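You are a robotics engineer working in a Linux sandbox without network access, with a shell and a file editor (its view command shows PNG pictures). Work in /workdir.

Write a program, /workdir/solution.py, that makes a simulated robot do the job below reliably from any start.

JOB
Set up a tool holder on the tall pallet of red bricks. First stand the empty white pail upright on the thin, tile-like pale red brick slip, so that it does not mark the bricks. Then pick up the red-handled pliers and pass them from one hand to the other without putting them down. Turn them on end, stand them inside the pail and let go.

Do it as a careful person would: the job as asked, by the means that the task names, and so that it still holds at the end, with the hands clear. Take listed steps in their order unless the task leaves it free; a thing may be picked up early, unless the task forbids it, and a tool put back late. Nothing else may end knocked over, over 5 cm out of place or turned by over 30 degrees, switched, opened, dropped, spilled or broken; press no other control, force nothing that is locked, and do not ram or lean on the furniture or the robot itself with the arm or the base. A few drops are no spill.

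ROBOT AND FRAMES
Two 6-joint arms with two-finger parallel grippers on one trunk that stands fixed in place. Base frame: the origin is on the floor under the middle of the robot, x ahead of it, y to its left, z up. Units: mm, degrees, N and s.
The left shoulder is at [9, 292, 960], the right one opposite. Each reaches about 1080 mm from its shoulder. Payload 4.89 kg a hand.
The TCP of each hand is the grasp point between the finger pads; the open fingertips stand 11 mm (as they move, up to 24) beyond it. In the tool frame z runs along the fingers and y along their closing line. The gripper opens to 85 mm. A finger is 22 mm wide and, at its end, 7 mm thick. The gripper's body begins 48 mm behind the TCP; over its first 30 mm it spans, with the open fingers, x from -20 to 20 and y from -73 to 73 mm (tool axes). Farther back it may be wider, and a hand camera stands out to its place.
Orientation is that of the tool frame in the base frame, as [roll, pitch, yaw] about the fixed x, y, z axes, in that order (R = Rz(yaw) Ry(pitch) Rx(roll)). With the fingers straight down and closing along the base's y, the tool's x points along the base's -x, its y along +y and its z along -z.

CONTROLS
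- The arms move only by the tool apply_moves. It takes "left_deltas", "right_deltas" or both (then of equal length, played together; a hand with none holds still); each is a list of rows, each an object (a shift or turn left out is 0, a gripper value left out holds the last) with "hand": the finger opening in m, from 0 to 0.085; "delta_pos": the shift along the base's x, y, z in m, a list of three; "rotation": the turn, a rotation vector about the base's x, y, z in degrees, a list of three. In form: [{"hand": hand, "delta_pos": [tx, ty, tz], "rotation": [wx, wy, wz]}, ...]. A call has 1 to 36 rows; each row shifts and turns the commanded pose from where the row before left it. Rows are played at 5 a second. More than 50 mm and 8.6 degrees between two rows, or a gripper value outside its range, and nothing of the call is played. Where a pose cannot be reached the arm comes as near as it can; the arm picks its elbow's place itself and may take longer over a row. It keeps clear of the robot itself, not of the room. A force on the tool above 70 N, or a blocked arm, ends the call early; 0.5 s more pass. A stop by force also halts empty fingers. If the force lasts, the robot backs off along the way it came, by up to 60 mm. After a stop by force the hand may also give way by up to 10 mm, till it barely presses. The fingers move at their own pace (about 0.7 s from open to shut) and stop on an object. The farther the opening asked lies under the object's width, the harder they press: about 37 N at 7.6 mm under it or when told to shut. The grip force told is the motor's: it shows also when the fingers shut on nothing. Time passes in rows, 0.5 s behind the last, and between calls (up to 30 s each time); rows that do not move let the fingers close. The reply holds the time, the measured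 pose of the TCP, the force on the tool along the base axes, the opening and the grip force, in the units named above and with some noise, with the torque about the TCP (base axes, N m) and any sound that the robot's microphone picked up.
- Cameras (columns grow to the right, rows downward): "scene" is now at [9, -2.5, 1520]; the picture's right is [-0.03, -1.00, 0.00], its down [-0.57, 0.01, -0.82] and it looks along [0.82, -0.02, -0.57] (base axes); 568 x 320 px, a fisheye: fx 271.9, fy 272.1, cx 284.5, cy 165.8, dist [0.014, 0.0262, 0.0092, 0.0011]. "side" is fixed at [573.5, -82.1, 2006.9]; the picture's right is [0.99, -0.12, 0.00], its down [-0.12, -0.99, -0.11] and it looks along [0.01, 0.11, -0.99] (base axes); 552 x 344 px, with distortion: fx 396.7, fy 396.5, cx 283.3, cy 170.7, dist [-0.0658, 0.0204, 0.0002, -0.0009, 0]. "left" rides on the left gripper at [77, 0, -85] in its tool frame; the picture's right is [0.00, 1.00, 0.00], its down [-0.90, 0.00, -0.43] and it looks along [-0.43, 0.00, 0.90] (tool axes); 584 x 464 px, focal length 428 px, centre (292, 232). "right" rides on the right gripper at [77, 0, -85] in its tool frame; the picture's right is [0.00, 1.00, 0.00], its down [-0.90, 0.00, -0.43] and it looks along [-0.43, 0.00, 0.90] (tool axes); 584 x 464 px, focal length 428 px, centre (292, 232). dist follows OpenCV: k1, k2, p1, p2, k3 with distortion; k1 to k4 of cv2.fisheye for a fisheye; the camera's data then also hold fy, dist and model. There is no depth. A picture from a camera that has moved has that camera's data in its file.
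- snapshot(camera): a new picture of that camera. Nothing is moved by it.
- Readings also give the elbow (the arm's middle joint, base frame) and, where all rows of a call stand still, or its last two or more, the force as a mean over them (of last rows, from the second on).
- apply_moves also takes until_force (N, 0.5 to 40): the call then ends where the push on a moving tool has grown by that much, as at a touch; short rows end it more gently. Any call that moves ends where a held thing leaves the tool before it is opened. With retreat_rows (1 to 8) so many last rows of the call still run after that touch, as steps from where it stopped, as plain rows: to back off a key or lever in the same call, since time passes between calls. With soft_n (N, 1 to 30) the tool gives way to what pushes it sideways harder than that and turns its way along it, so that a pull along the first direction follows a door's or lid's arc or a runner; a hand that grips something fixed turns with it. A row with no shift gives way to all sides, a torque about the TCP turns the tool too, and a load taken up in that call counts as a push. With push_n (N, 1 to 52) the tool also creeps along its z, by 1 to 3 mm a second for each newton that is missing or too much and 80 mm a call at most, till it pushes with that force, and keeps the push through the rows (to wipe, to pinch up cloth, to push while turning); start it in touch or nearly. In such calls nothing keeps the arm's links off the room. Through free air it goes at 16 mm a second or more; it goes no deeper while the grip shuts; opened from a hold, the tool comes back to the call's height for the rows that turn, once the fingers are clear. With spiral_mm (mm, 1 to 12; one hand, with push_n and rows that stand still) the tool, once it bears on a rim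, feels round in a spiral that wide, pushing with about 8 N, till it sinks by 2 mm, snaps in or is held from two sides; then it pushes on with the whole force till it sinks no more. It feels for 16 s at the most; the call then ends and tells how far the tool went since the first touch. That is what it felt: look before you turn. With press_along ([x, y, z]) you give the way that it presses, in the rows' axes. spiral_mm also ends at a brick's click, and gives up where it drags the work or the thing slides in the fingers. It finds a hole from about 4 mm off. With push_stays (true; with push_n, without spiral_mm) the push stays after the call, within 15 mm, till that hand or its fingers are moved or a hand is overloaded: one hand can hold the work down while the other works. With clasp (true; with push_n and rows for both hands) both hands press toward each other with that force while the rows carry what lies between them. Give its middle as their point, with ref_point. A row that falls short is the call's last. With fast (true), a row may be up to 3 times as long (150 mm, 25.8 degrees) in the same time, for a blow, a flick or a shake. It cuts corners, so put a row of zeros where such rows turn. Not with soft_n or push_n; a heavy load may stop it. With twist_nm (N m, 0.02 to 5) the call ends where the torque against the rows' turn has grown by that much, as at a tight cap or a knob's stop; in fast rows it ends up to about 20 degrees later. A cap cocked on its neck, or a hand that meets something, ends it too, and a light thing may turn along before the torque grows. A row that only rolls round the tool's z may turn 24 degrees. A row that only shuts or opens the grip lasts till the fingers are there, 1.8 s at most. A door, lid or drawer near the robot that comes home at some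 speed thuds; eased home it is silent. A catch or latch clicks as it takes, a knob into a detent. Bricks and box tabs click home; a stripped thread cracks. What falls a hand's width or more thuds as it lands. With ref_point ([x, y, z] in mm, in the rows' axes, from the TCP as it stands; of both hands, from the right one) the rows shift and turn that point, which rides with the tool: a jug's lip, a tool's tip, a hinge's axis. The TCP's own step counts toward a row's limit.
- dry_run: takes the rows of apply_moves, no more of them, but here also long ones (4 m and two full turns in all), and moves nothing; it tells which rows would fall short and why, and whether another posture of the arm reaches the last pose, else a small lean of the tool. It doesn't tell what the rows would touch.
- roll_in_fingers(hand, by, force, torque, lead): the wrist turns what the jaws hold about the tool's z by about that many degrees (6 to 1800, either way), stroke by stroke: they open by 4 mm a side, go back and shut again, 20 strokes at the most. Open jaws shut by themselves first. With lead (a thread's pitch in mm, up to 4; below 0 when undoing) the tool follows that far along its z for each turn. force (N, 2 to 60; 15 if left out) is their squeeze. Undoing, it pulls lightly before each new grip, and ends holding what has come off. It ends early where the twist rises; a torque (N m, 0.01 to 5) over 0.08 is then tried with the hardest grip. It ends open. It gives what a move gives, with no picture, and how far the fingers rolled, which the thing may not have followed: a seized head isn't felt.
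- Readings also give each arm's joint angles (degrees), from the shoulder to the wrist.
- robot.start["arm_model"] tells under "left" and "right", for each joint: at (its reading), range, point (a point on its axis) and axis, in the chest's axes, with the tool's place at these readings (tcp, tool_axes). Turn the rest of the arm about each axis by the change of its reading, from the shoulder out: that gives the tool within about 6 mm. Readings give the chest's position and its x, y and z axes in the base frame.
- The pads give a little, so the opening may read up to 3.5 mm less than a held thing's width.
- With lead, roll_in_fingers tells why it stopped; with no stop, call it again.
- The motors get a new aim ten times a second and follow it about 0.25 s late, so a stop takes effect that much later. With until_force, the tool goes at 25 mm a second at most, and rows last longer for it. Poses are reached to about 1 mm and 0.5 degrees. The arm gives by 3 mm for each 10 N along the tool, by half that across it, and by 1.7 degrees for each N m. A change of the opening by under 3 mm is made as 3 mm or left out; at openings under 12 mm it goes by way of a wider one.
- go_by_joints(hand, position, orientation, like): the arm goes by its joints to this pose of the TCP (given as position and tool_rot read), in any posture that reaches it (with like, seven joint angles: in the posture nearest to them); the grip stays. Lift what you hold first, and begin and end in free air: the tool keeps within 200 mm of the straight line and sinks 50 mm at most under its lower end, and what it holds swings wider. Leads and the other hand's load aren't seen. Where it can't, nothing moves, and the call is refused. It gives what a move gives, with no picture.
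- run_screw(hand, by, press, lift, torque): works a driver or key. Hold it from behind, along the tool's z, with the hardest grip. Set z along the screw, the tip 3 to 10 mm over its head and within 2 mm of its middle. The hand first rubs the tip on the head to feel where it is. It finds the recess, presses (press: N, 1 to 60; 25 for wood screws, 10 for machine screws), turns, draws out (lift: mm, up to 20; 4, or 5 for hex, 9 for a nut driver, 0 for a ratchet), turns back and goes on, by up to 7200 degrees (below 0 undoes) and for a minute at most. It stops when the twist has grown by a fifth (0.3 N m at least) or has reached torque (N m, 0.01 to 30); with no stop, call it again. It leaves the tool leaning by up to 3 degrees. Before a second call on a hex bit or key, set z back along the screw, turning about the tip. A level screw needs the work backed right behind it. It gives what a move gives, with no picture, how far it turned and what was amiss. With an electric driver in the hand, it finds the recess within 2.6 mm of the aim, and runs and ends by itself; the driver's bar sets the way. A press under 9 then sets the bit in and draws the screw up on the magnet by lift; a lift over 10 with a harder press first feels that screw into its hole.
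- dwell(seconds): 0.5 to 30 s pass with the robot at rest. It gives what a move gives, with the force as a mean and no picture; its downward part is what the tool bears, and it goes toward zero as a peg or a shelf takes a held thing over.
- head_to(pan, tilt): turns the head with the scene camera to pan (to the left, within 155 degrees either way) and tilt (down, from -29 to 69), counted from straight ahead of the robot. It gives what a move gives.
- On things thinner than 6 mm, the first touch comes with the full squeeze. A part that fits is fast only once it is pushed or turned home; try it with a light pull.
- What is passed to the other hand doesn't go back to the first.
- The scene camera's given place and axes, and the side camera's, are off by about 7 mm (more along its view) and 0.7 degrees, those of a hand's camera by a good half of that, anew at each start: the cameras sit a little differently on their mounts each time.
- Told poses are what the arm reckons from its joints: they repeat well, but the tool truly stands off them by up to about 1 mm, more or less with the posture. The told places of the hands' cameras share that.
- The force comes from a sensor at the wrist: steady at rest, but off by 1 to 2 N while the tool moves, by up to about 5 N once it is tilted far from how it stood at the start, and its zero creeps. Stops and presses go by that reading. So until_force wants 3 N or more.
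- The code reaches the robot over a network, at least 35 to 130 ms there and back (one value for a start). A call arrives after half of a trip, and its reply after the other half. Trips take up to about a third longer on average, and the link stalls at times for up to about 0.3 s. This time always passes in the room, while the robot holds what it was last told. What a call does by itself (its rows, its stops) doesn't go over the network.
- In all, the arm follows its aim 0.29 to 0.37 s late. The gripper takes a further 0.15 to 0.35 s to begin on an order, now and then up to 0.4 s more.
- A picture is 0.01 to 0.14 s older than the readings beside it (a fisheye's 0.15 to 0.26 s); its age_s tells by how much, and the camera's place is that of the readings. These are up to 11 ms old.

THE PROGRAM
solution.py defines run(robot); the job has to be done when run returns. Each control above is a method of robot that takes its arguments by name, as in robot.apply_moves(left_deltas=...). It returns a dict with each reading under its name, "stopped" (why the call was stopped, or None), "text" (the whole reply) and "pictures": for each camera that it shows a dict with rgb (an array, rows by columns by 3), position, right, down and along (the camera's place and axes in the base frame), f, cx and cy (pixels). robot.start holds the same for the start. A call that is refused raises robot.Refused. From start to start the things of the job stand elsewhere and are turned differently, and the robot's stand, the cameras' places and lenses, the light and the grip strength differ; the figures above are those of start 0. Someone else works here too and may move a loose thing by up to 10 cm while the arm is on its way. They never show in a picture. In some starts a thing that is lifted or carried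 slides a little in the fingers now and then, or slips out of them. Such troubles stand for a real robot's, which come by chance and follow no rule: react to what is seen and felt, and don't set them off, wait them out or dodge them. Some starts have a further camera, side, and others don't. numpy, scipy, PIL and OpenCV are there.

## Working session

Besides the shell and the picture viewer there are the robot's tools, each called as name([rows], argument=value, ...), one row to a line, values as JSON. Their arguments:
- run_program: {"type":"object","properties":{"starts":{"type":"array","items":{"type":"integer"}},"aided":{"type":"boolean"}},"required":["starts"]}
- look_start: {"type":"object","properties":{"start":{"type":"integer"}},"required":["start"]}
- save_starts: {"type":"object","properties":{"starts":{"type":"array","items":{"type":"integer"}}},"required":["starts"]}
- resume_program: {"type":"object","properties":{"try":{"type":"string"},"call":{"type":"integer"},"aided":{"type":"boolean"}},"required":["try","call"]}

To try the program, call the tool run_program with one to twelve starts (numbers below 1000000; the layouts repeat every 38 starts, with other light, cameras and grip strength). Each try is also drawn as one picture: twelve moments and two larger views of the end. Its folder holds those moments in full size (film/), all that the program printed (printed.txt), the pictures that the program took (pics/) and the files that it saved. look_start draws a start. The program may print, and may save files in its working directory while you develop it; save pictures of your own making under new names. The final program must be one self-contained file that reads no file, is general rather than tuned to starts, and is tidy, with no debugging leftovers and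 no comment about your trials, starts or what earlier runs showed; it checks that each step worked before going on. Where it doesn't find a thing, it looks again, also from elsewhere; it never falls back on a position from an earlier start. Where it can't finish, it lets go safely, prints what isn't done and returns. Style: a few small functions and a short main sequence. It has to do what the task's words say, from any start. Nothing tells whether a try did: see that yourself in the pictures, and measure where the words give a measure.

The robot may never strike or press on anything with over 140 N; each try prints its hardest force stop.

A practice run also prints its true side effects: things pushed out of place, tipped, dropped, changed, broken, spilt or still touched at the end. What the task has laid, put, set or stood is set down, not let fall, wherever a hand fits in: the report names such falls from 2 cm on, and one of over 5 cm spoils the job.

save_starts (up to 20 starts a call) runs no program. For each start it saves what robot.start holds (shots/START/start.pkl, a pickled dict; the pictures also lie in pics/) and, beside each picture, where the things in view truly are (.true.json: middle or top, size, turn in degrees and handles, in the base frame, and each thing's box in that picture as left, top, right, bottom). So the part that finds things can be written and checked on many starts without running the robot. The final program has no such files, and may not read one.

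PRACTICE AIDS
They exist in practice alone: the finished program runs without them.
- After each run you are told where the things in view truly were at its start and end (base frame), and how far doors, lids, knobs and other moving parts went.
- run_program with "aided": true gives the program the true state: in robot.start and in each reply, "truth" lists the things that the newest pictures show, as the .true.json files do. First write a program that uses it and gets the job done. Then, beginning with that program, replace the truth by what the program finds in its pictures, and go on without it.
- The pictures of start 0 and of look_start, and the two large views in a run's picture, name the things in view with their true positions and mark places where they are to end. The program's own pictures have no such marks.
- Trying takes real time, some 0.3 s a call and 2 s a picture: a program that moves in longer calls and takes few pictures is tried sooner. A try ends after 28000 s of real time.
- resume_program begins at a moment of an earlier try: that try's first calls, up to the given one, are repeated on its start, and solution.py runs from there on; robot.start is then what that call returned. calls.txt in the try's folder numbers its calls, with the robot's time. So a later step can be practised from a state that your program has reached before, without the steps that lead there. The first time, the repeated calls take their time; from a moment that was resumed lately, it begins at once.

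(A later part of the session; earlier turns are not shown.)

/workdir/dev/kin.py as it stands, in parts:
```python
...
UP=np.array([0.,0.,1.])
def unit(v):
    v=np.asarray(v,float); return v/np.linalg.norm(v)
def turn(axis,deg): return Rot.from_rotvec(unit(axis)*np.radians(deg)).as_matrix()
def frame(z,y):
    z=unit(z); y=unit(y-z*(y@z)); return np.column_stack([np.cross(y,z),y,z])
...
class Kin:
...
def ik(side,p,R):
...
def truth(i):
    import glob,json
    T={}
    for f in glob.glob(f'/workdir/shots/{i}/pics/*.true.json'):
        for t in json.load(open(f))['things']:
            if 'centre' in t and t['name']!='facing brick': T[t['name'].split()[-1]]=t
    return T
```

```bash
cd /workdir/dev; cat > exp1.py <<'EOF'
import time
class Hand:
    def __init__(s,robot,side):
        s.robot=robot; s.side=side; s.read(robot.start); s.kin=Kin(robot.start['arm_model'][side],np.array(robot.start['chest position']))
    def read(s,r):
        s.r=r; s.p=np.array(r[s.side+'_position']); s.R=Rot.from_euler('xyz',r[s.side+'_tool_rot'],degrees=True).as_matrix()
    def play(s,poses,grip=None,**kw):
        rows=[]; p,R=s.p,s.R
        for P,Q in poses:
            row=dict(delta_pos=((P-p)/1000).tolist(),rotation=Rot.from_matrix(Q@R.T).as_rotvec(degrees=True).tolist())
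            if grip is not None: row['hand']=grip/1000
            rows.append(row); p,R=P,Q
        for i in range(0,len(rows),36):
            r=s.robot.apply_moves(**{s.side+'_deltas':rows[i:i+36]},**kw); s.read(r)
            if r['stopped']: break
        d=s.side
        print(d,len(rows),'t',r['time'],'err',(s.p-p).round(1),round(Rot.from_matrix(s.R@R.T).magnitude()*57.3,2),'F',r[d+'_ft_force'],'M',r[d+'_moment'],'w',r[d+'_grip_width'],r[d+'_grasp_force'],r['stopped'],list(r['pictures']))
        return r
    def line(s,p,R=None,step=40,deg=7,**kw):
        R=s.R if R is None else R; p=np.array(p,float)
        w=Rot.from_matrix(R@s.R.T).as_rotvec()
        n=max(1,int(np.ceil(max(np.linalg.norm(p-s.p)/step,np.degrees(np.linalg.norm(w))/deg))))
        return s.play([(s.p+(p-s.p)*k/n,Rot.from_rotvec(w*k/n).as_matrix()@s.R) for k in range(1,n+1)],**kw)
    def grip(s,w): return s.play([(s.p,s.R)],grip=w)
def lean_frame(toward,lean):
    b=unit(toward); z=b*np.sin(np.radians(lean))-UP*np.cos(np.radians(lean))
    return frame(z,-np.cross(UP,b))
def thing(r,name):
    for t in r['truth']:
        if t['name'].endswith(name) and 'centre' in t: return t
def show(r):
    for n in ('pail','slip','pliers'):
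        t=thing(r,n)
        if t: print('   ',n,t['centre'],t['yaw'],t['tilt'],t['foot_top_z'])
def run(robot):
    np.set_printoptions(precision=1,suppress=True)
    L,Rr=Hand(robot,'left'),Hand(robot,'right')
    pail=np.array(thing(robot.start,'pail')['centre']); slip=np.array(thing(robot.start,'slip')['centre']); pl=thing(robot.start,'pliers')
    r=Rr.line([400,-400,1330]); print(r['text'])
    r=robot.head_to(pan=0,tilt=38); print(r['text'], list(r['pictures']))
    e=unit([.75,-.66,0])
    R=frame(e*np.sin(np.radians(8))-UP*np.cos(np.radians(8)),-e)
    print(ik('left',pail+UP*42-e*65,R))
    g=pail+UP*42-e*64
    L.line(g-R[:,2]*150,R,grip=50); robot.snapshot(camera='left')
    L.line(g-R[:,2]*50,R); L.line(g,R,step=15)
    print(robot.dwell(seconds=1)['text'])
    r=L.grip(0); show(robot.snapshot(camera='left'))
    L.line(L.p+UP*150,step=20); print(robot.dwell(seconds=1)['text']); show(robot.snapshot(camera='left'))
    L.line(g+[slip[0]-pail[0],slip[1]-pail[1],150],step=30); show(robot.snapshot(camera='left'));robot.snapshot(camera='scene')
    r=L.line(L.p-UP*35,step=4,until_force=4); print(r['text'])
    L.grip(40); L.line(L.p-L.R[:,2]*80); show(robot.snapshot(camera='left'))
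    c=np.array(pl['centre']); a=turn(UP,pl['yaw'])[:,0]
    R=lean_frame(-a,50); print(ik('left',c,R))
    L.line([600,150,1300]); L.line(c-R[:,2]*150+UP*30,R,grip=75); robot.snapshot(camera='left'); robot.snapshot(camera='scene')
    L.line(c-R[:,2]*50+UP*20,R); robot.snapshot(camera='left')
    L.line(c+UP*25-a*5,R); robot.snapshot(camera='left');robot.snapshot(camera='side')
    r=L.line(c-UP*5-a*5,R,step=4,until_force=4); print(r['text'])
    L.line(L.p+UP*4); print(robot.dwell(seconds=1)['text'])
    L.grip(0); show(robot.snapshot(camera='left'))
    L.line(L.p+UP*60,step=15); print(robot.dwell(seconds=1)['text']); show(robot.snapshot(camera='left'));robot.snapshot(camera='side')
EOF
cat kin.py exp1.py > ../solution.py
```

```text
(no output)
```

run_program(starts=[0], aided=true)

```text
start 0: the program ran to its end; ended at 40 s after 37 calls; force stops 0; side effects: hire pliers is still touched; hire pliers/arm is still touched; picture: runs/003_start0/film.png
truly, at the start (base frame, mm): gravel pail middle [436.0, 104.0, 1005.0], turned 176.0 degrees; brick slip middle [655.0, -113.0, 1066.0], turned 153.0 degrees; pliers middle [871.0, 6.0, 1065.0], turned 91.0 degrees; gravel pail top [436.0, 104.0, 949.0], turned 176.0 degrees; facing brick middle [653.0, -283.0, 1085.0], turned -177.0 degrees; facing brick middle [649.0, -156.0, 1001.0], turned -179.0 degrees; facing brick middle [648.0, 42.0, 1000.0], turned -179.0 degrees; facing brick middle [652.0, -222.0, 1001.0], turned -179.0 degrees; facing brick middle [651.0, -90.0, 1001.0], turned -179.0 degrees
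truly, at the end (base frame, mm): gravel pail middle [659.0, -114.0, 1135.0], turned 177.0 degrees; brick slip middle [655.0, -113.0, 1066.0], turned 153.0 degrees; pliers middle [879.0, 4.0, 1123.0], turned 91.0 degrees; gravel pail top [659.0, -114.0, 1079.0], turned 177.0 degrees; facing brick middle [894.0, -20.0, 1001.0], turned -179.0 degrees; facing brick middle [893.0, -86.0, 1000.0], turned -179.0 degrees; facing brick middle [897.0, -152.0, 1001.0], turned -179.0 degrees; facing brick middle [897.0, -218.0, 1000.0], turned -179.0 degrees; facing brick middle [648.0, 42.0, 1000.0], turned -179.0 degrees; facing brick middle [646.0, -24.0, 1000.0], turned -179.0 degrees; facing brick middle [651.0, -90.0, 1001.0], turned -179.0 degrees; facing brick middle [649.0, -156.0, 1001.0], turned -179.0 degrees; facing brick middle [1136.0, 65.0, 975.0], turned 169.0 degrees; facing brick middle [897.0, -285.0, 1001.0], turned -179.0 degrees; facing brick middle [1153.0, -105.0, 1005.0], turned -179.0 degrees; facing brick middle [652.0, -222.0, 1001.0], turned -179.0 degrees
n: [0.1, -0.1, 960.1]
chest axes: [[1.0, 0.0, 0.0], [0.0, 1.0, 0.0], [0.0, 0.0, 1.0]]
head pan, tilt: [-0.1, 38.0]
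stopped in row 6 (left hand): the force on the tool changed by as much as was asked; the commanded pose now lies on the row's line, as far along as the tool got
left 1 t 33.0 err [ 0.4 -0.2  0.1] 0.12 F [1.1, 2.0, 0.0] M [-0.18, 0.13, -0.14] w 74.9 0.0 None []
time: 34.6
left_position: [871.4, 1.4, 1079.1]
left_tool_rot: [-179.8, -50.0, -88.8]
left_ft_force: [1.2, 2.2, 0.2]
left_mean force: [1.05, 1.92, 0.09]
left_moment: [-0.18, 0.15, -0.16]
left_grip_width: 74.9
left_grasp_force: 0.0
left_joint angles: [6.9, 52.8, 0.0, 37.2, 99.7, 40.8, 102.7]
left_elbow: [394.9, 372.0, 1217.0]
right_position: [400.0, -399.7, 1329.6]
right_tool_rot: [179.9, 0.1, 180.0]
right_ft_force: [-0.1, 0.2, -0.1]
right_mean force: [-0.05, 0.32, -0.25]
right_moment: [-0.04, -0.02, 0.02]
right_grip_width: 85.1
right_grasp_force: 0.1
right_joint angles: [-19.8, -16.7, 0.0, 75.2, 58.6, 89.9, -19.8]
right_elbow: [-52.0, -372.0, 1366.9]
chest position: [0.1, -0.1, 960.1]
chest axes: [[1.0, 0.0, 0.0], [0.0, 1.0, 0.0], [0.0, 0.0, 1.0]]
head pan, tilt: [-0.1, 38.0]
left 1 t 36.6 err [-0.5  0.2  0.6] 0.3 F [1.3, 1.2, 2.3] M [-0.2, 0.15, -0.2] w 50.8 37.2 None []
    pail [659.0, -114.0, 1135.0] 177.0 0 [1075.0, 1195.0]
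    slip [655.0, -113.0, 1066.0] 153.0 0 [1057.0, 1075.0]
    pliers [879.0, 4.0, 1065.0] 91.0 1 [1055.0, 1074.0]
left 4 t 38.2 err [ 0.1 -0.1 -1. ] 0.1 F [1.9, 2.0, -2.1] M [-0.17, 0.19, -0.22] w 50.8 36.0 None []
time: 39.7
left_position: [871.0, 1.6, 1138.8]
left_tool_rot: [-179.9, -50.0, -89.0]
left_ft_force: [1.9, 2.4, -1.9]
left_mean force: [1.94, 2.27, -1.82]
left_moment: [-0.19, 0.2, -0.24]
left_grip_width: 50.8
left_grasp_force: 37.0
left_joint angles: [6.9, 54.3, 0.0, 25.5, 89.3, 40.7, 102.4]
left_elbow: [402.2, 371.1, 1207.9]
right_position: [400.1, -399.7, 1329.6]
right_tool_rot: [179.9, 0.1, 180.0]
right_ft_force: [-0.2, 0.4, -0.1]
right_mean force: [-0.11, 0.33, -0.07]
right_moment: [-0.05, -0.02, 0.01]
right_grip_width: 85.1
right_grasp_force: 0.1
right_joint angles: [-19.8, -16.7, 0.0, 75.2, 58.6, 89.9, -19.8]
right_elbow: [-52.0, -372.0, 1366.9]
chest position: [0.2, -0.1, 960.1]
chest axes: [[1.0, 0.0, -0.0001], [0.0, 1.0, 0.0], [0.0001, 0.0, 1.0]]
head pan, tilt: [-0.1, 38.0]
    pail [659.0, -114.0, 1135.0] 177.0 0 [1075.0, 1195.0]
    slip [655.0, -113.0, 1066.0] 153.0 0 [1057.0, 1075.0]
    pliers [879.0, 4.0, 1123.0] 91.0 1 [1114.0, 1133.0]
```

```bash
cd /workdir/runs/003_start0; ls . pics film | head -120; grep -E "^(left|right) [0-9]|^    |mean force|stopped|^\[|left_moment" printed.txt | grep -v right_mean; head -c 1500 calls.txt
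```

```text
.:
calls.txt
film
film.png
pics
printed.txt
solution.py

film:
00_0s.png
01_5s.png
02_11s.png
03_11s.png
04_18s.png
05_18s.png
06_25s.png
07_28s.png
08_33s.png
09_33s.png
10_38s.png
11_40s.png

pics:
000_left.json
000_left.png
000_right.json
000_right.png
000_scene.json
000_scene.png
000_side.json
000_side.png
005_left.json
005_left.png
011_left.json
011_left.png
014_left.json
014_left.png
017_left.json
017_left.png
018_scene.json
018_scene.png
022_left.json
022_left.png
026_left.json
026_left.png
027_scene.json
027_scene.png
029_left.json
029_left.png
031_left.json
031_left.png
032_side.json
032_side.png
038_left.json
038_left.png
042_left.json
042_left.png
043_side.json
043_side.png
right 7 t 2.1 err [-0.5  0.1 -0.1] 0.2 F [-0.1, 0.1, -0.3] M [-0.01, 0.02, -0.01] w 85.1 0.1 None []
left_moment: [-0.01, -0.01, 0.0]
left_moment: [0.0, -0.05, 0.01]
[ 19.8 -15.  119.3 111.7  87.1  68.6]
left 8 t 5.4 err [-0.1  0.3 -0.5] 0.15 F [1.4, -0.2, 0.0] M [0.03, 0.19, -0.01] w 50.4 0.1 None []
left 3 t 6.8 err [ 0.5 -0.4  0.5] 0.21 F [1.1, 0.3, -0.1] M [-0.05, 0.16, -0.01] w 50.4 0.0 None []
left 4 t 8.2 err [-0.2 -0.4 -0.5] 0.21 F [1.4, 0.9, 0.5] M [-0.13, 0.22, -0.02] w 50.4 0.0 None []
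left_mean force: [1.43, 0.97, 0.46]
left_moment: [-0.17, 0.21, -0.03]
left 1 t 11.5 err [ 0.   0.  -0.2] 0.1 F [1.2, 1.1, 0.3] M [-0.1, 0.26, -0.02] w 2.9 31.8 None []
    pail [438.0, 103.0, 1007.0] 177.0 2 [944.0, 1070.0]
    slip [655.0, -113.0, 1066.0] 153.0 0 [1057.0, 1075.0]
    pliers [871.0, 6.0, 1065.0] 91.0 1 [1055.0, 1074.0]
left 8 t 13.8 err [-0.3  0.2  0.8] 0.0 F [1.3, 0.7, -1.4] M [-0.05, 0.24, -0.03] w 2.9 32.5 None []
left_mean force: [0.78, 0.81, -1.28]
left_moment: [-0.07, 0.16, -0.03]
    pail [438.0, 103.0, 1158.0] 177.0 2 [1095.0, 1222.0]
    slip [655.0, -113.0, 1066.0] 153.0 0 [1057.0, 1075.0]
    pliers [871.0, 6.0, 1065.0] 91.0 1 [1055.0, 1074.0]
left 11 t 18.3 err [ 0.6 -0.5  0.6] 0.36 F [0.7, 0.5, -1.6] M [-0.05, 0.16, -0.01] w 2.9 32.0 None []
    pail [659.0, -114.0, 1158.0] 177.0 2 [1095.0, 1222.0]
    slip [655.0, -113.0, 1066.0] 153.0 0 [1057.0, 1075.0]
    pliers [871.0, 6.0, 1065.0] 91.0 1 [1055.0, 1074.0]
left 9 t 20.6 err [ 0.2  0.5 13.5] 0.1 F [0.3, 0.5, 0.4] M [-0.02, 0.1, 0.0] w 2.9 32.1 stopped in row 8 (left hand): the force on the tool changed by as much as was asked; the commanded pose now lies on the row's line, as far along as the tool got []
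left_moment: [-0.02, 0.1, 0.0]
stopped in row 8 (left hand): the force on the tool changed by as much as was asked; the commanded pose now lies on the row's line, as far along as the tool got
left 1 t 22.0 err [0. 0. 0.] 0.0 F [0.3, 0.4, -0.1] M [-0.06, 0.05, 0.0] w 40.0 0.1 None []
left 2 t 23.1 err [-0.2  0.1 -0.6] 0.0 F [1.3, -0.4, -0.1] M [0.05, 0.18, 0.0] w 40.0 0.0 None []
    pail [659.0, -114.0, 1135.0] 177.0 0 [1075.0, 1195.0]
    slip [655.0, -113.0, 1066.0] 153.0 0 [1057.0, 1075.0]
    pliers [871.0, 6.0, 1065.0] 91.0 1 [1055.0, 1074.0]
[  6.6  52.7  39.1 100.8  40.6 101.7]
left 6 t 25.0 err [ 0.  -0.2 -0.3] 0.22 F [0.6, 0.9, -0.9] M [-0.14, 0.08, -0.02] w 40.0 0.0 None []
left 9 t 27.6 err [0.2 0.3 0.4] 0.45 F [1.1, 2.5, -0.2] M [-0.25, 0.12, -0.13] w 74.9 0.1 None []
left 3 t 29.0 err [ 0.1 -0.7  0.4] 0.25 F [1.0, 2.7, 0.4] M [-0.19, 0.13, -0.13] w 74.9 0.1 None []
left 2 t 30.2 err [ 0.2  0.5 -0.1] 0.3 F [0.8, 3.0, 0.6] M [-0.2, 0.14, -0.11] w 74.9 0.1 None []
left 8 t 32.1 err [-0.1  0.6 15. ] 0.38 F [0.9, 3.0, 1.6] M [-0.14, 0.15, -0.13] w 74.9 0.4 stopped in row 6 (left hand): the force on the tool changed by as much as was asked; the commanded pose now lies on the row's line, as far along as the tool got []
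left_moment: [-0.14, 0.15, -0.13]
stopped in row 6 (left hand): the force on the tool changed by as much as was asked; the commanded pose now lies on the row's line, as far along as the tool got
left 1 t 33.0 err [ 0.4 -0.2  0.1] 0.12 F [1.1, 2.0, 0.0] M [-0.18, 0.13, -0.14] w 74.9 0.0 None []
left_mean force: [1.05, 1.92, 0.09]
left_moment: [-0.18, 0.15, -0.16]
left 1 t 36.6 err [-0.5  0.2  0.6] 0.3 F [1.3, 1.2, 2.3] M [-0.2, 0.15, -0.2] w 50.8 37.2 None []
    pail [659.0, -114.0, 1135.0] 177.0 0 [1075.0, 1195.0]
    slip [655.0, -113.0, 1066.0] 153.0 0 [1057.0, 1075.0]
    pliers [879.0, 4.0, 1065.0] 91.0 1 [1055.0, 1074.0]
left 4 t 38.2 err [ 0.1 -0.1 -1. ] 0.1 F [1.9, 2.0, -2.1] M [-0.17, 0.19, -0.22] w 50.8 36.0 None []
left_mean force: [1.94, 2.27, -1.82]
left_moment: [-0.19, 0.2, -0.24]
    pail [659.0, -114.0, 1135.0] 177.0 0 [1075.0, 1195.0]
    slip [655.0, -113.0, 1066.0] 153.0 0 [1057.0, 1075.0]
    pliers [879.0, 4.0, 1123.0] 91.0 1 [1114.0, 1133.0]
1 2.1 s apply_moves
2 3.2 s head_to
3 5.4 s apply_moves
4 5.5 s snapshot
5 6.8 s apply_moves
6 8.2 s apply_moves
7 9.8 s dwell
8 11.5 s apply_moves
9 11.5 s snapshot
10 13.8 s apply_moves
11 15.4 s dwell
12 15.4 s snapshot
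13 18.3 s apply_moves
14 18.4 s snapshot
15 18.4 s snapshot
16 20.6 s apply_moves
17 22.0 s apply_moves
18 23.1 s apply_moves
19 23.1 s snapshot
20 25.0 s apply_moves
21 27.6 s apply_moves
22 27.7 s snapshot
23 27.8 s snapshot
24 29.0 s apply_moves
25 29.1 s snapshot
26 30.2 s apply_moves
27 30.2 s snapshot
28 30.3 s snapshot
29 32.1 s apply_moves
30 33.0 s apply_moves
31 34.6 s dwell
32 36.6 s apply_moves
33 36.7 s snapshot
34 38.2 s apply_moves
35 39.7 s dwell
36 39.8 s snapshot
37 39.9 s snapshot
```

View /workdir/runs/003_start0/film.png

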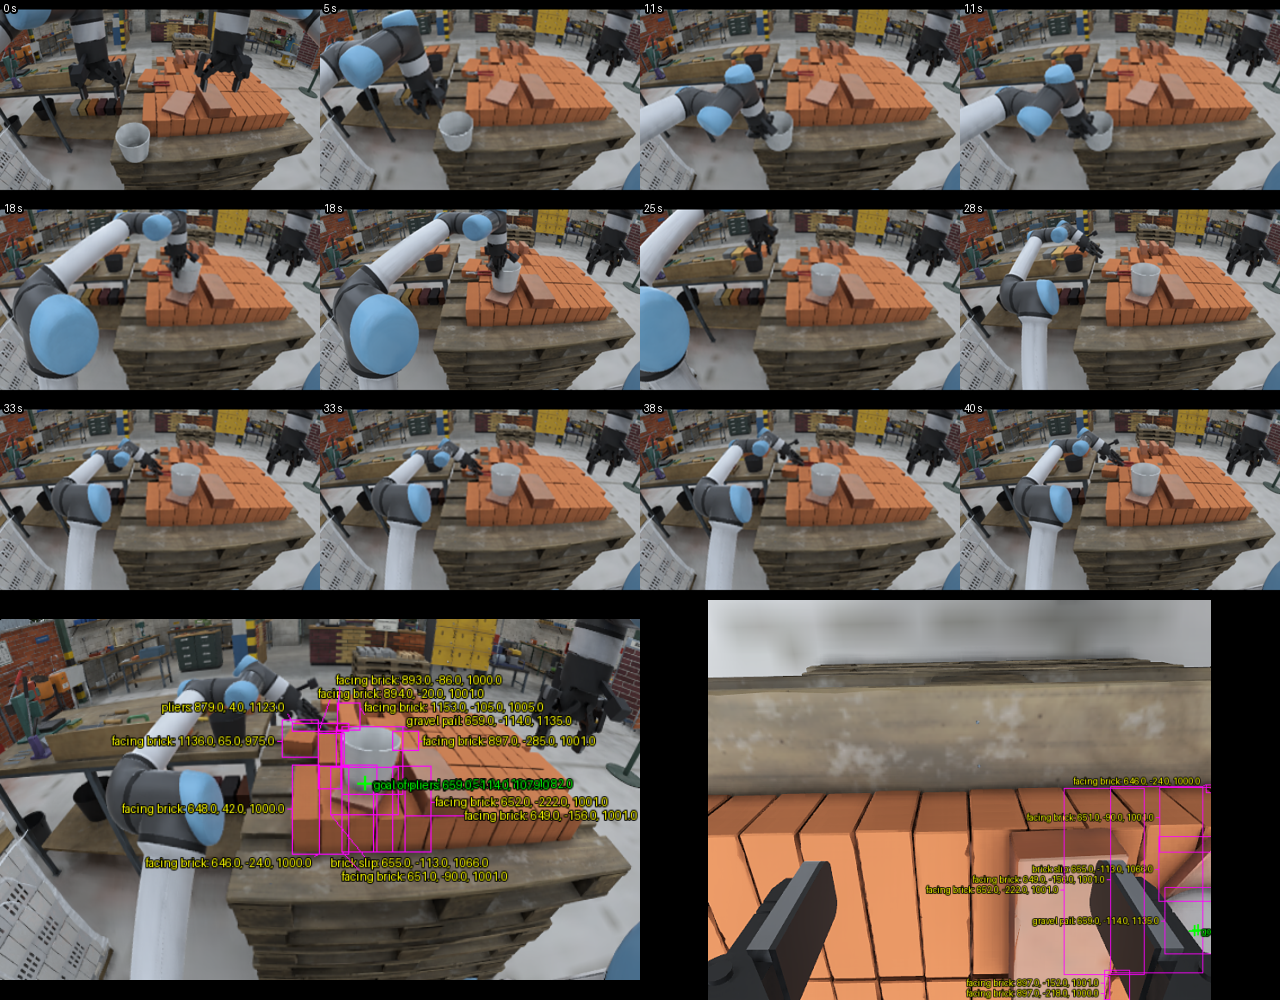

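```bash
cd /workdir; cat > dev/mont.py <<'EOF'
import sys
from PIL import Image,ImageDraw
def mont(files,out='/tmp/m.png',cols=3,scale=1.0):
    ims=[Image.open(f).convert('RGB') if isinstance(f,str) else Image.fromarray(f) for f in files]
    w=max(i.width for i in ims); h=max(i.height for i in ims)
    M=Image.new('RGB',(w*cols,h*((len(ims)+cols-1)//cols)))
    for j,(i,f) in enumerate(zip(ims,files)):
        if isinstance(f,str): ImageDraw.Draw(i).text((2,2),f[-34:],fill=(0,255,0))
        M.paste(i,((j%cols)*w,(j//cols)*h))
    if scale!=1: M=M.resize((int(M.width*scale),int(M.height*scale)),Image.LANCZOS)
    M.save(out)
if __name__=='__main__': mont(sys.argv[3:],cols=int(sys.argv[1]),scale=float(sys.argv[2]))
EOF
python3 dev/mont.py 3 0.9 runs/003_start0/pics/{005,011,017,022,026,029,031,038,042}_left.png
```

```text
(no output)
```

View /tmp/m.png

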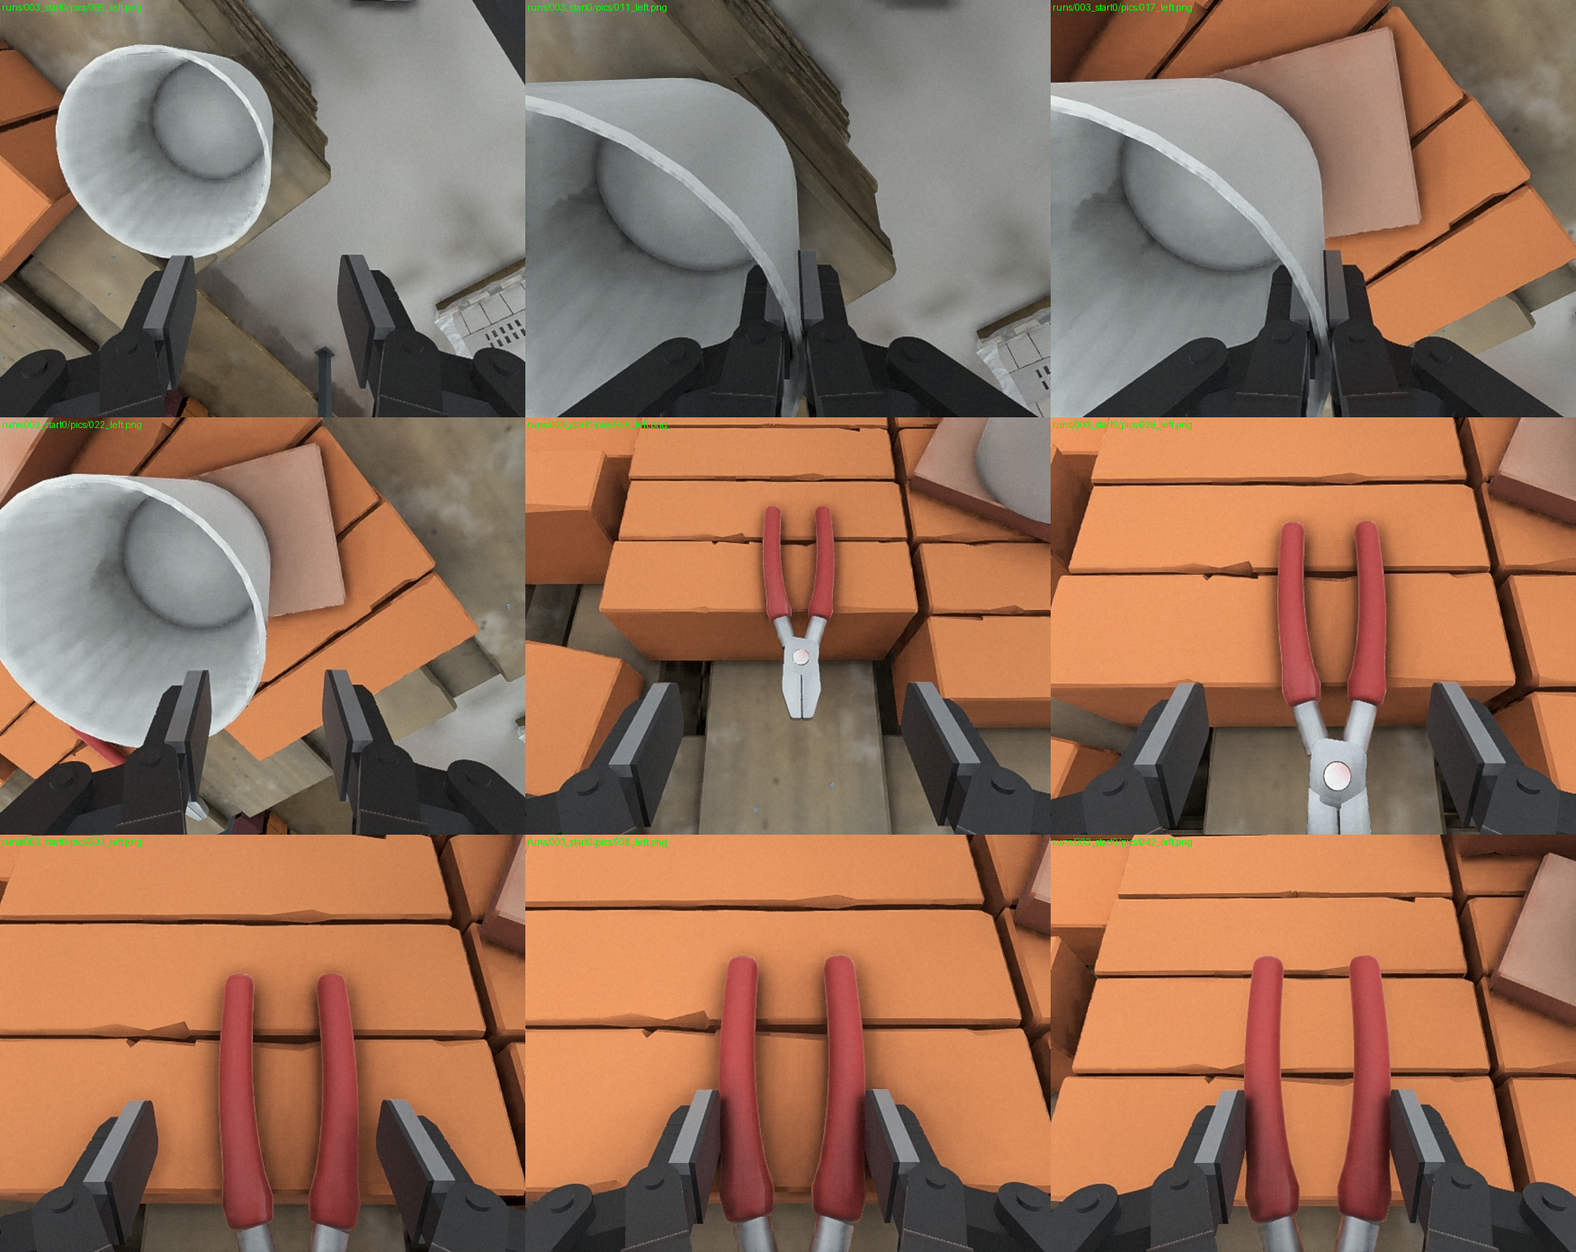

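```bash
cd /workdir/dev; cat > cam.py <<'EOF'
import numpy as np,cv2,json,pickle
from PIL import Image
from kin import *
def load(path):
    d=json.load(open(path.replace('.png','.json')))
    for k in ('position','right','down','along','dist'):
        if k in d: d[k]=np.array(d[k],float)
    d['rgb']=np.array(Image.open(path).convert('RGB')); return d
def project(c,P):
    d=(np.asarray(P,float)-c['position'])@np.array([c['right'],c['down'],c['along']]).T
    x,y=d[...,0]/d[...,2],d[...,1]/d[...,2]; r=np.hypot(x,y)+1e-9
    s=1
    if c.get('model')=='fisheye':
        t=np.arctan(r);k=c['dist']; s=t*(1+k[0]*t**2+k[1]*t**4+k[2]*t**6+k[3]*t**8)/r
    elif c.get('model')=='radial':
        k=c['dist']; s=1+k[0]*r*r+k[1]*r**4
    return np.stack([c['cx']+c['f']*x*s,c['cy']+c.get('fy',c['f'])*y*s],-1)
EOF
python3 -c "
from cam import *
np.set_printoptions(precision=2,suppress=True,linewidth=200)
for i in range(38):
  T=truth(i); s=pickle.load(open(f'../shots/{i}/start.pkl','rb'))
  o=''
  for cam in ('scene','side'):
    c=s['pictures'][cam]; im=cv2.blur(c['rgb'],(2,2))
    def col(P):
        u,v=np.round(project(c,P)).astype(int)
        return im[v,u] if 0<=u<im.shape[1] and 0<=v<im.shape[0] else np.zeros(3,int)
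    sl=np.array(T['slip']['centre'])+[0,0,9]; Rs=turn(UP,T['slip']['yaw'])
    pl=np.array(T['pliers']['centre']); Rp=turn(UP,T['pliers']['yaw'])
    u,v=np.round(project(c,pl+Rp@[-40,-8,0])).astype(int); w=c['rgb'][max(v-9,0):v+10,max(u-12,0):u+13].reshape(-1,3).astype(float)+1
    red=w[np.argsort(np.log(w[:,0]*w[:,2]/w[:,1]**2))[-15:]].mean(0).astype(int) if len(w) else 0
    o+=f\" | slip {col(sl+Rs@[40,-20,0])} brick {col(sl+Rs@[0,-110,-18])} red {red} pail {col(np.array(T['pail']['centre'])+[0,0,60])}\"
  print(i,o)
"
python3 -c "
from mont import *
import numpy as np
mont([f'../shots/{i}/pics/000_{s}.png' for i in (1,8,9,10,13,17,19,22,29,34,35,36) for s in ('left','right')],cols=6,scale=.45)"
```

```text
0  | slip [174 138 124] brick [182 114  75] red [77 20 18] pail [111 117 121] | slip [222 174 159] brick [228 142  94] red [178  73  73] pail [145 147 152]
1  | slip [255 213 172] brick [255 180 112] red [144  45  36] pail [225 212 194] | slip [253 195 155] brick [255 165  99] red [226  87  75] pail [164 153 135]
2  | slip [200 153 125] brick [210 126  75] red [88 24 18] pail [154 153 146] | slip [255 211 173] brick [255 175 106] red [227  96  86] pail [201 202 188]
3  | slip [173 132 115] brick [182 109  71] red [75 22 18] pail [118 117 120] | slip [218 175 153] brick [225 145  92] red [190  80  78] pail [105 109 109]
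4  | slip [226 177 152] brick [234 148  93] red [114  39  35] pail [162 164 161] | slip [215 164 141] brick [225 139  86] red [182  74  70] pail [94 93 89]
5  | slip [180 133 113] brick [189 110  69] red [69 11  8] pail [129 126 125] | slip [227 180 154] brick [233 146  90] red [176  73  68] pail [164 164 164]
6  | slip [194 140 113] brick [203 116  67] red [100  27  21] pail [123 115 106] | slip [247 184 150] brick [249 153  93] red [186  69  62] pail [154 145 135]
7  | slip [217 180 161] brick [227 152 102] red [82 21 20] pail [172 184 191] | slip [216 171 147] brick [223 141  88] red [175  71  69] pail [123 127 125]
8  | slip [174 135 110] brick [177 108  67] red [90 30 25] pail [136 138 132] | slip [234 183 153] brick [242 154  93] red [181  71  65] pail [116 117 110]
9  | slip [198 138 104] brick [205 113  61] red [84 21 14] pail [126 113  98] | slip [253 194 147] brick [255 163  91] red [221  88  72] pail [146 133 114]
10  | slip [44 33 28] brick [58 37 26] red [92 33 28] pail [118 117 114] | slip [250 199 173] brick [254 164 104] red [178  72  68] pail [129 133 132]
11  | slip [199 155 135] brick [210 129  82] red [92 28 24] pail [125 127 126] | slip [233 182 161] brick [244 153  98] red [203  86  83] pail [143 147 148]
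12  | slip [214 168 148] brick [224 142  91] red [85 22 18] pail [141 144 143] | slip [199 152 131] brick [205 126  78] red [144  54  52] pail [130 127 125]
13  | slip [255 194 151] brick [254 161  93] red [142  45  34] pail [211 200 179] | slip [235 176 138] brick [240 146  82] red [200  82  68] pail [142 135 120]
14  | slip [160 121  99] brick [166  97  59] red [69 18 14] pail [125 127 122] | slip [234 172 141] brick [242 143  85] red [185  71  65] pail [173 164 155]
15  | slip [232 194 164] brick [206 137  87] red [128  48  41] pail [181 193 186] | slip [251 190 150] brick [255 163  98] red [216  85  74] pail [171 164 148]
16  | slip [205 153 129] brick [213 125  78] red [77 18 15] pail [158 153 150] | slip [202 148 121] brick [209 121  71] red [168  68  60] pail [136 131 122]
17  | slip [195 140 108] brick [209 120  67] red [106  31  23] pail [148 139 126] | slip [227 170 137] brick [236 141  81] red [185  75  66] pail [173 166 155]
18  | slip [214 172 148] brick [222 144  91] red [91 29 26] pail [135 140 140] | slip [246 191 166] brick [255 161 102] red [181  72  69] pail [148 149 147]
19  | slip [219 150 116] brick [225 124  69] red [109  29  20] pail [154 137 122] | slip [254 204 174] brick [255 171 111] red [227  94  86] pail [173 166 158]
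20  | slip [192 156 139] brick [194 125  82] red [93 31 30] pail [112 123 125] | slip [255 193 165] brick [255 165 104] red [204  79  76] pail [198 192 188]
21  | slip [194 156 136] brick [199 127  80] red [92 29 25] pail [147 154 156] | slip [230 182 159] brick [238 149  94] red [196  82  80] pail [187 192 192]
22  | slip [208 161 142] brick [219 138  90] red [107  37  31] pail [161 163 166] | slip [207 169 149] brick [212 141  93] red [166  74  69] pail [166 174 175]
23  | slip [215 172 151] brick [228 147  94] red [112  38  33] pail [142 149 148] | slip [223 178 154] brick [236 150  95] red [170  71  67] pail [164 171 169]
24  | slip [240 184 154] brick [244 156  99] red [114  31  26] pail [187 180 171] | slip [249 192 154] brick [254 164 102] red [213  84  74] pail [165 158 145]
25  | slip [228 180 152] brick [233 150  94] red [74 12  8] pail [157 157 151] | slip [255 209 175] brick [255 179 114] red [221  99  90] pail [142 145 139]
26  | slip [222 168 142] brick [227 140  86] red [87 22 17] pail [159 156 150] | slip [218 168 142] brick [223 138  84] red [177  75  68] pail [150 149 144]
27  | slip [203 160 131] brick [214 133  80] red [97 31 25] pail [150 154 148] | slip [240 186 145] brick [247 159  93] red [207  86  74] pail [144 140 124]
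28  | slip [35 31 29] brick [229 135  77] red [126  44  35] pail [178 168 155] | slip [210 154 121] brick [219 125  71] red [169  66  58] pail [155 146 133]
29  | slip [255 239 201] brick [255 207 134] red [130  39  31] pail [238 238 230] | slip [255 207 167] brick [255 181 113] red [225  89  77] pail [226 214 197]
30  | slip [208 167 148] brick [216 139  91] red [74 16 15] pail [149 156 160] | slip [157 121 102] brick [159  96  56] red [109  39  36] pail [93 92 91]
31  | slip [198 153 128] brick [209 128  80] red [89 25 21] pail [131 133 128] | slip [225 176 150] brick [236 149  92] red [183  75  71] pail [131 133 129]
32  | slip [207 158 132] brick [213 131  79] red [90 27 22] pail [135 135 128] | slip [207 158 134] brick [214 130  79] red [170  70  66] pail [127 127 122]
33  | slip [218 178 160] brick [220 148  97] red [89 29 26] pail [155 163 164] | slip [224 173 147] brick [231 145  91] red [199  79  75] pail [102  99  96]
34  | slip [167 132 114] brick [178 111  70] red [80 26 24] pail [107 112 110] | slip [221 167 146] brick [229 141  89] red [161  62  60] pail [111 110 109]
35  | slip [157 119 104] brick [165  96  64] red [66 17 15] pail [ 99 100 103] | slip [203 161 145] brick [208 130  85] red [166  69  69] pail [ 94  98 100]
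36  | slip [227 178 154] brick [229 147  96] red [116  35  32] pail [178 174 172] | slip [255 205 177] brick [255 168 109] red [233  98  92] pail [176 175 170]
37  | slip [187 143 122] brick [197 117  74] red [84 23 19] pail [137 136 135] | slip [217 172 152] brick [232 153 101] red [147  57  53] pail [131 135 135]
```

View /tmp/m.png

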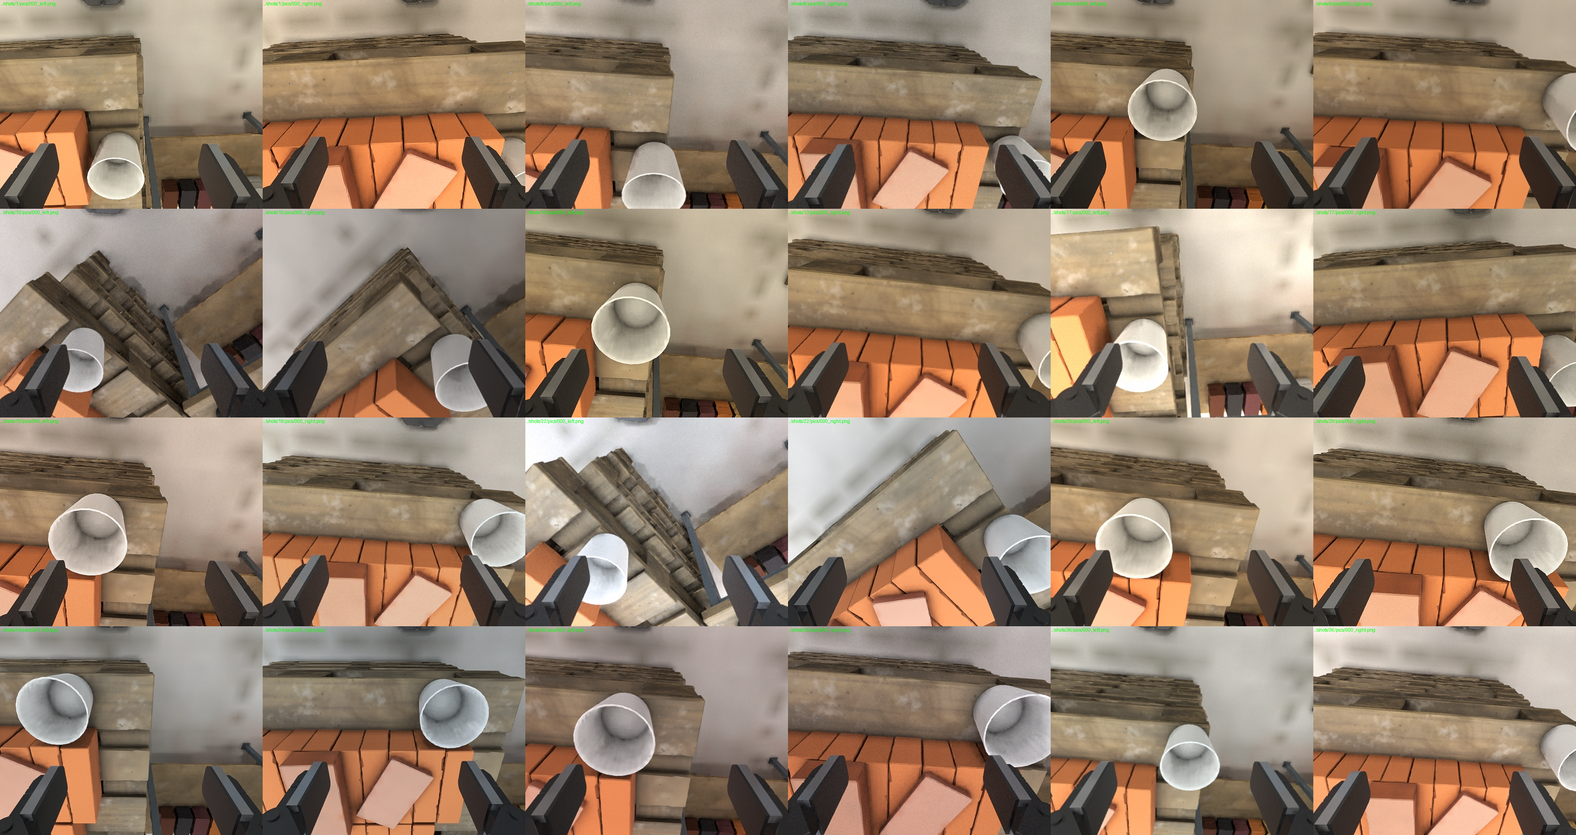

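```bash
cd /workdir/dev; python3 -c "
from cam import *
from mont import mont
ims=[]
for i in range(12):
  s=pickle.load(open(f'../shots/{i}/start.pkl','rb'))
  c=s['pictures']['left']; R=Rot.from_euler('xyz',s['left_tool_rot'],degrees=True).as_matrix(); p=np.array(s['left_position'])
  print(i,((c['position']-p)@R).round(1),(c['along']@R).round(3),(c['right']@R).round(3),c['f'],c['cx'],c['cy'],c['rgb'].shape)
  im=cv2.resize(c['rgb'][260:440],None,fx=1.5,fy=1.5)
  for sy in (-1,1):
    for P in ([11,42.5,11],[11,49.5,11],[11,42.5,-26],[-11,42.5,11]):
      u=(project(c,p+R@(np.array(P)*[1,sy,1]))-[0,260])*1.5; cv2.circle(im,tuple(u.round().astype(int)),2,(0,255,0),-1)
  ims.append(im)
mont(ims[:8],cols=2)
"
```

```text
0 [ 76.3  -1.2 -84.7] [-0.43   0.002  0.903] [ 0.002  1.    -0.001] 427.8 292.0 232.0 (464, 584, 3)
1 [ 76.3  -1.2 -84.6] [-0.429 -0.001  0.903] [-0.     1.     0.001] 427.8 292.0 232.0 (464, 584, 3)
2 [ 76.4  -1.2 -84.3] [-0.432  0.     0.902] [-0.     1.    -0.001] 427.8 292.0 232.0 (464, 584, 3)
3 [ 76.2  -1.5 -84.4] [-0.431 -0.001  0.902] [-0.     1.     0.001] 427.8 292.0 232.0 (464, 584, 3)
4 [ 77.   -1.5 -84. ] [-0.431  0.001  0.902] [-0.     1.    -0.001] 427.8 292.0 232.0 (464, 584, 3)
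5 [ 74.4  -1.2 -80.7] [-0.43   0.001  0.903] [ 0.     1.    -0.001] 427.8 292.0 232.0 (464, 584, 3)
6 [ 76.5  -1.5 -84.6] [-0.429  0.001  0.903] [ 0.001  1.    -0.001] 427.8 292.0 232.0 (464, 584, 3)
7 [ 76.5  -1.3 -84.5] [-0.432 -0.001  0.902] [-0.  1.  0.] 427.8 292.0 232.0 (464, 584, 3)
8 [ 76.3  -1.3 -84.5] [-0.431 -0.     0.902] [0. 1. 0.] 427.8 292.0 232.0 (464, 584, 3)
9 [ 76.2  -1.3 -84.3] [-0.43  -0.002  0.903] [0.    1.    0.002] 427.8 292.0 232.0 (464, 584, 3)
10 [ 76.5  -1.3 -84.3] [-0.429 -0.     0.903] [-0.  1.  0.] 427.8 292.0 232.0 (464, 584, 3)
11 [ 76.2  -1.2 -84.4] [-0.429  0.     0.903] [-0.001  1.    -0.001] 427.8 292.0 232.0 (464, 584, 3)
```

View /tmp/m.png

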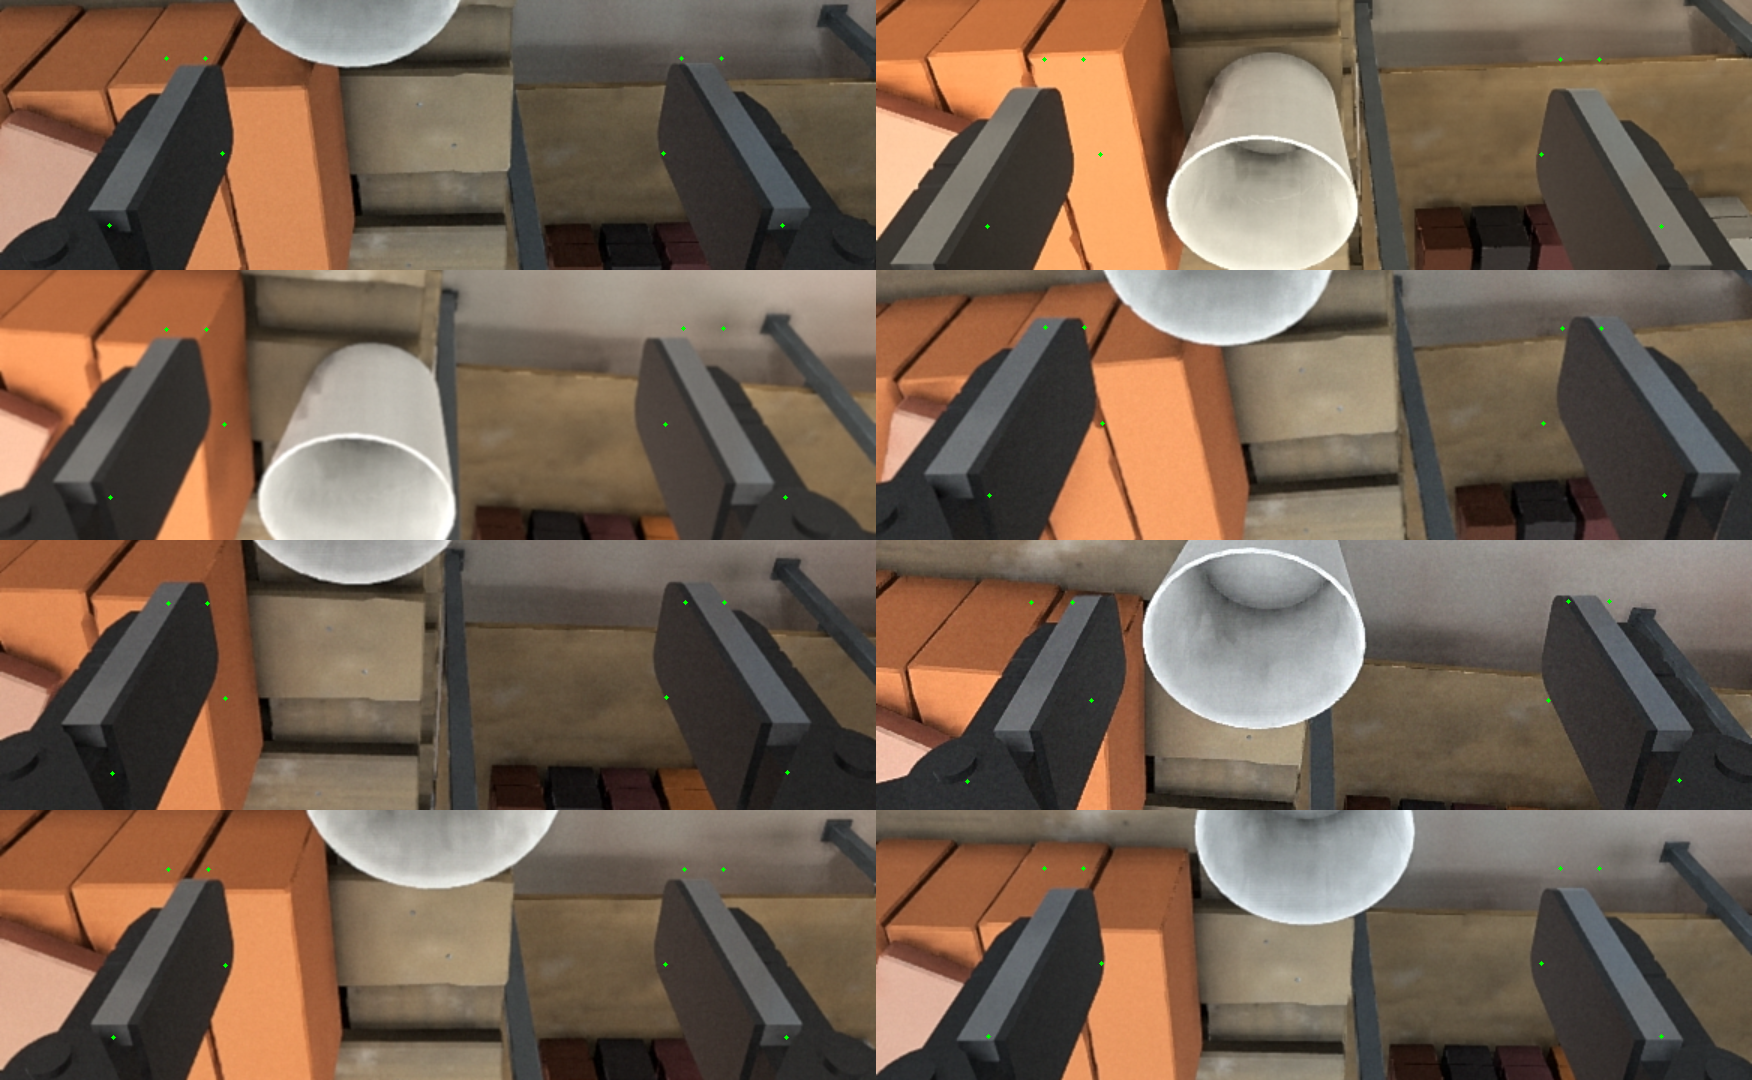

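```bash
cd /workdir/dev; cat > calib.py <<'EOF'
from cam import *
from scipy.ndimage import map_coordinates,gaussian_filter
from scipy.optimize import minimize
def pad_probes(half,z0=-24.5,z1=11.,x=11.,t=6.5,g=.7):
    light,dark=[],[]
    for z in np.linspace(z0+2,z1-5,10):
        light+=[(x,half+g,z),(x,half+t-g,z)]; dark+=[(x,half-g,z),(x,half+t+g,z)]
    for y in np.linspace(half+1,half+2.5,5):
        light+=[(x,y,z0+g)]; dark+=[(x,y,z0-3*g)]
    return [np.concatenate([np.array(p),np.array(p)*[1,-1,1]]) for p in (light,dark)]
if __name__=='__main__':
  from mont import mont
  s=pickle.load(open(f'../shots/4/start.pkl','rb'))
  c=s['pictures']['left']
  a=cv2.resize(c['rgb'][270:430,0:180],None,fx=4,fy=4,interpolation=cv2.INTER_CUBIC)
  b=cv2.resize(c['rgb'][270:430,404:584],None,fx=4,fy=4,interpolation=cv2.INTER_CUBIC)
  mont([(255*(x/255.)**.6).astype(np.uint8) for x in (a,b)],cols=2)
EOF
python3 calib.py
```

```text
(no output)
```

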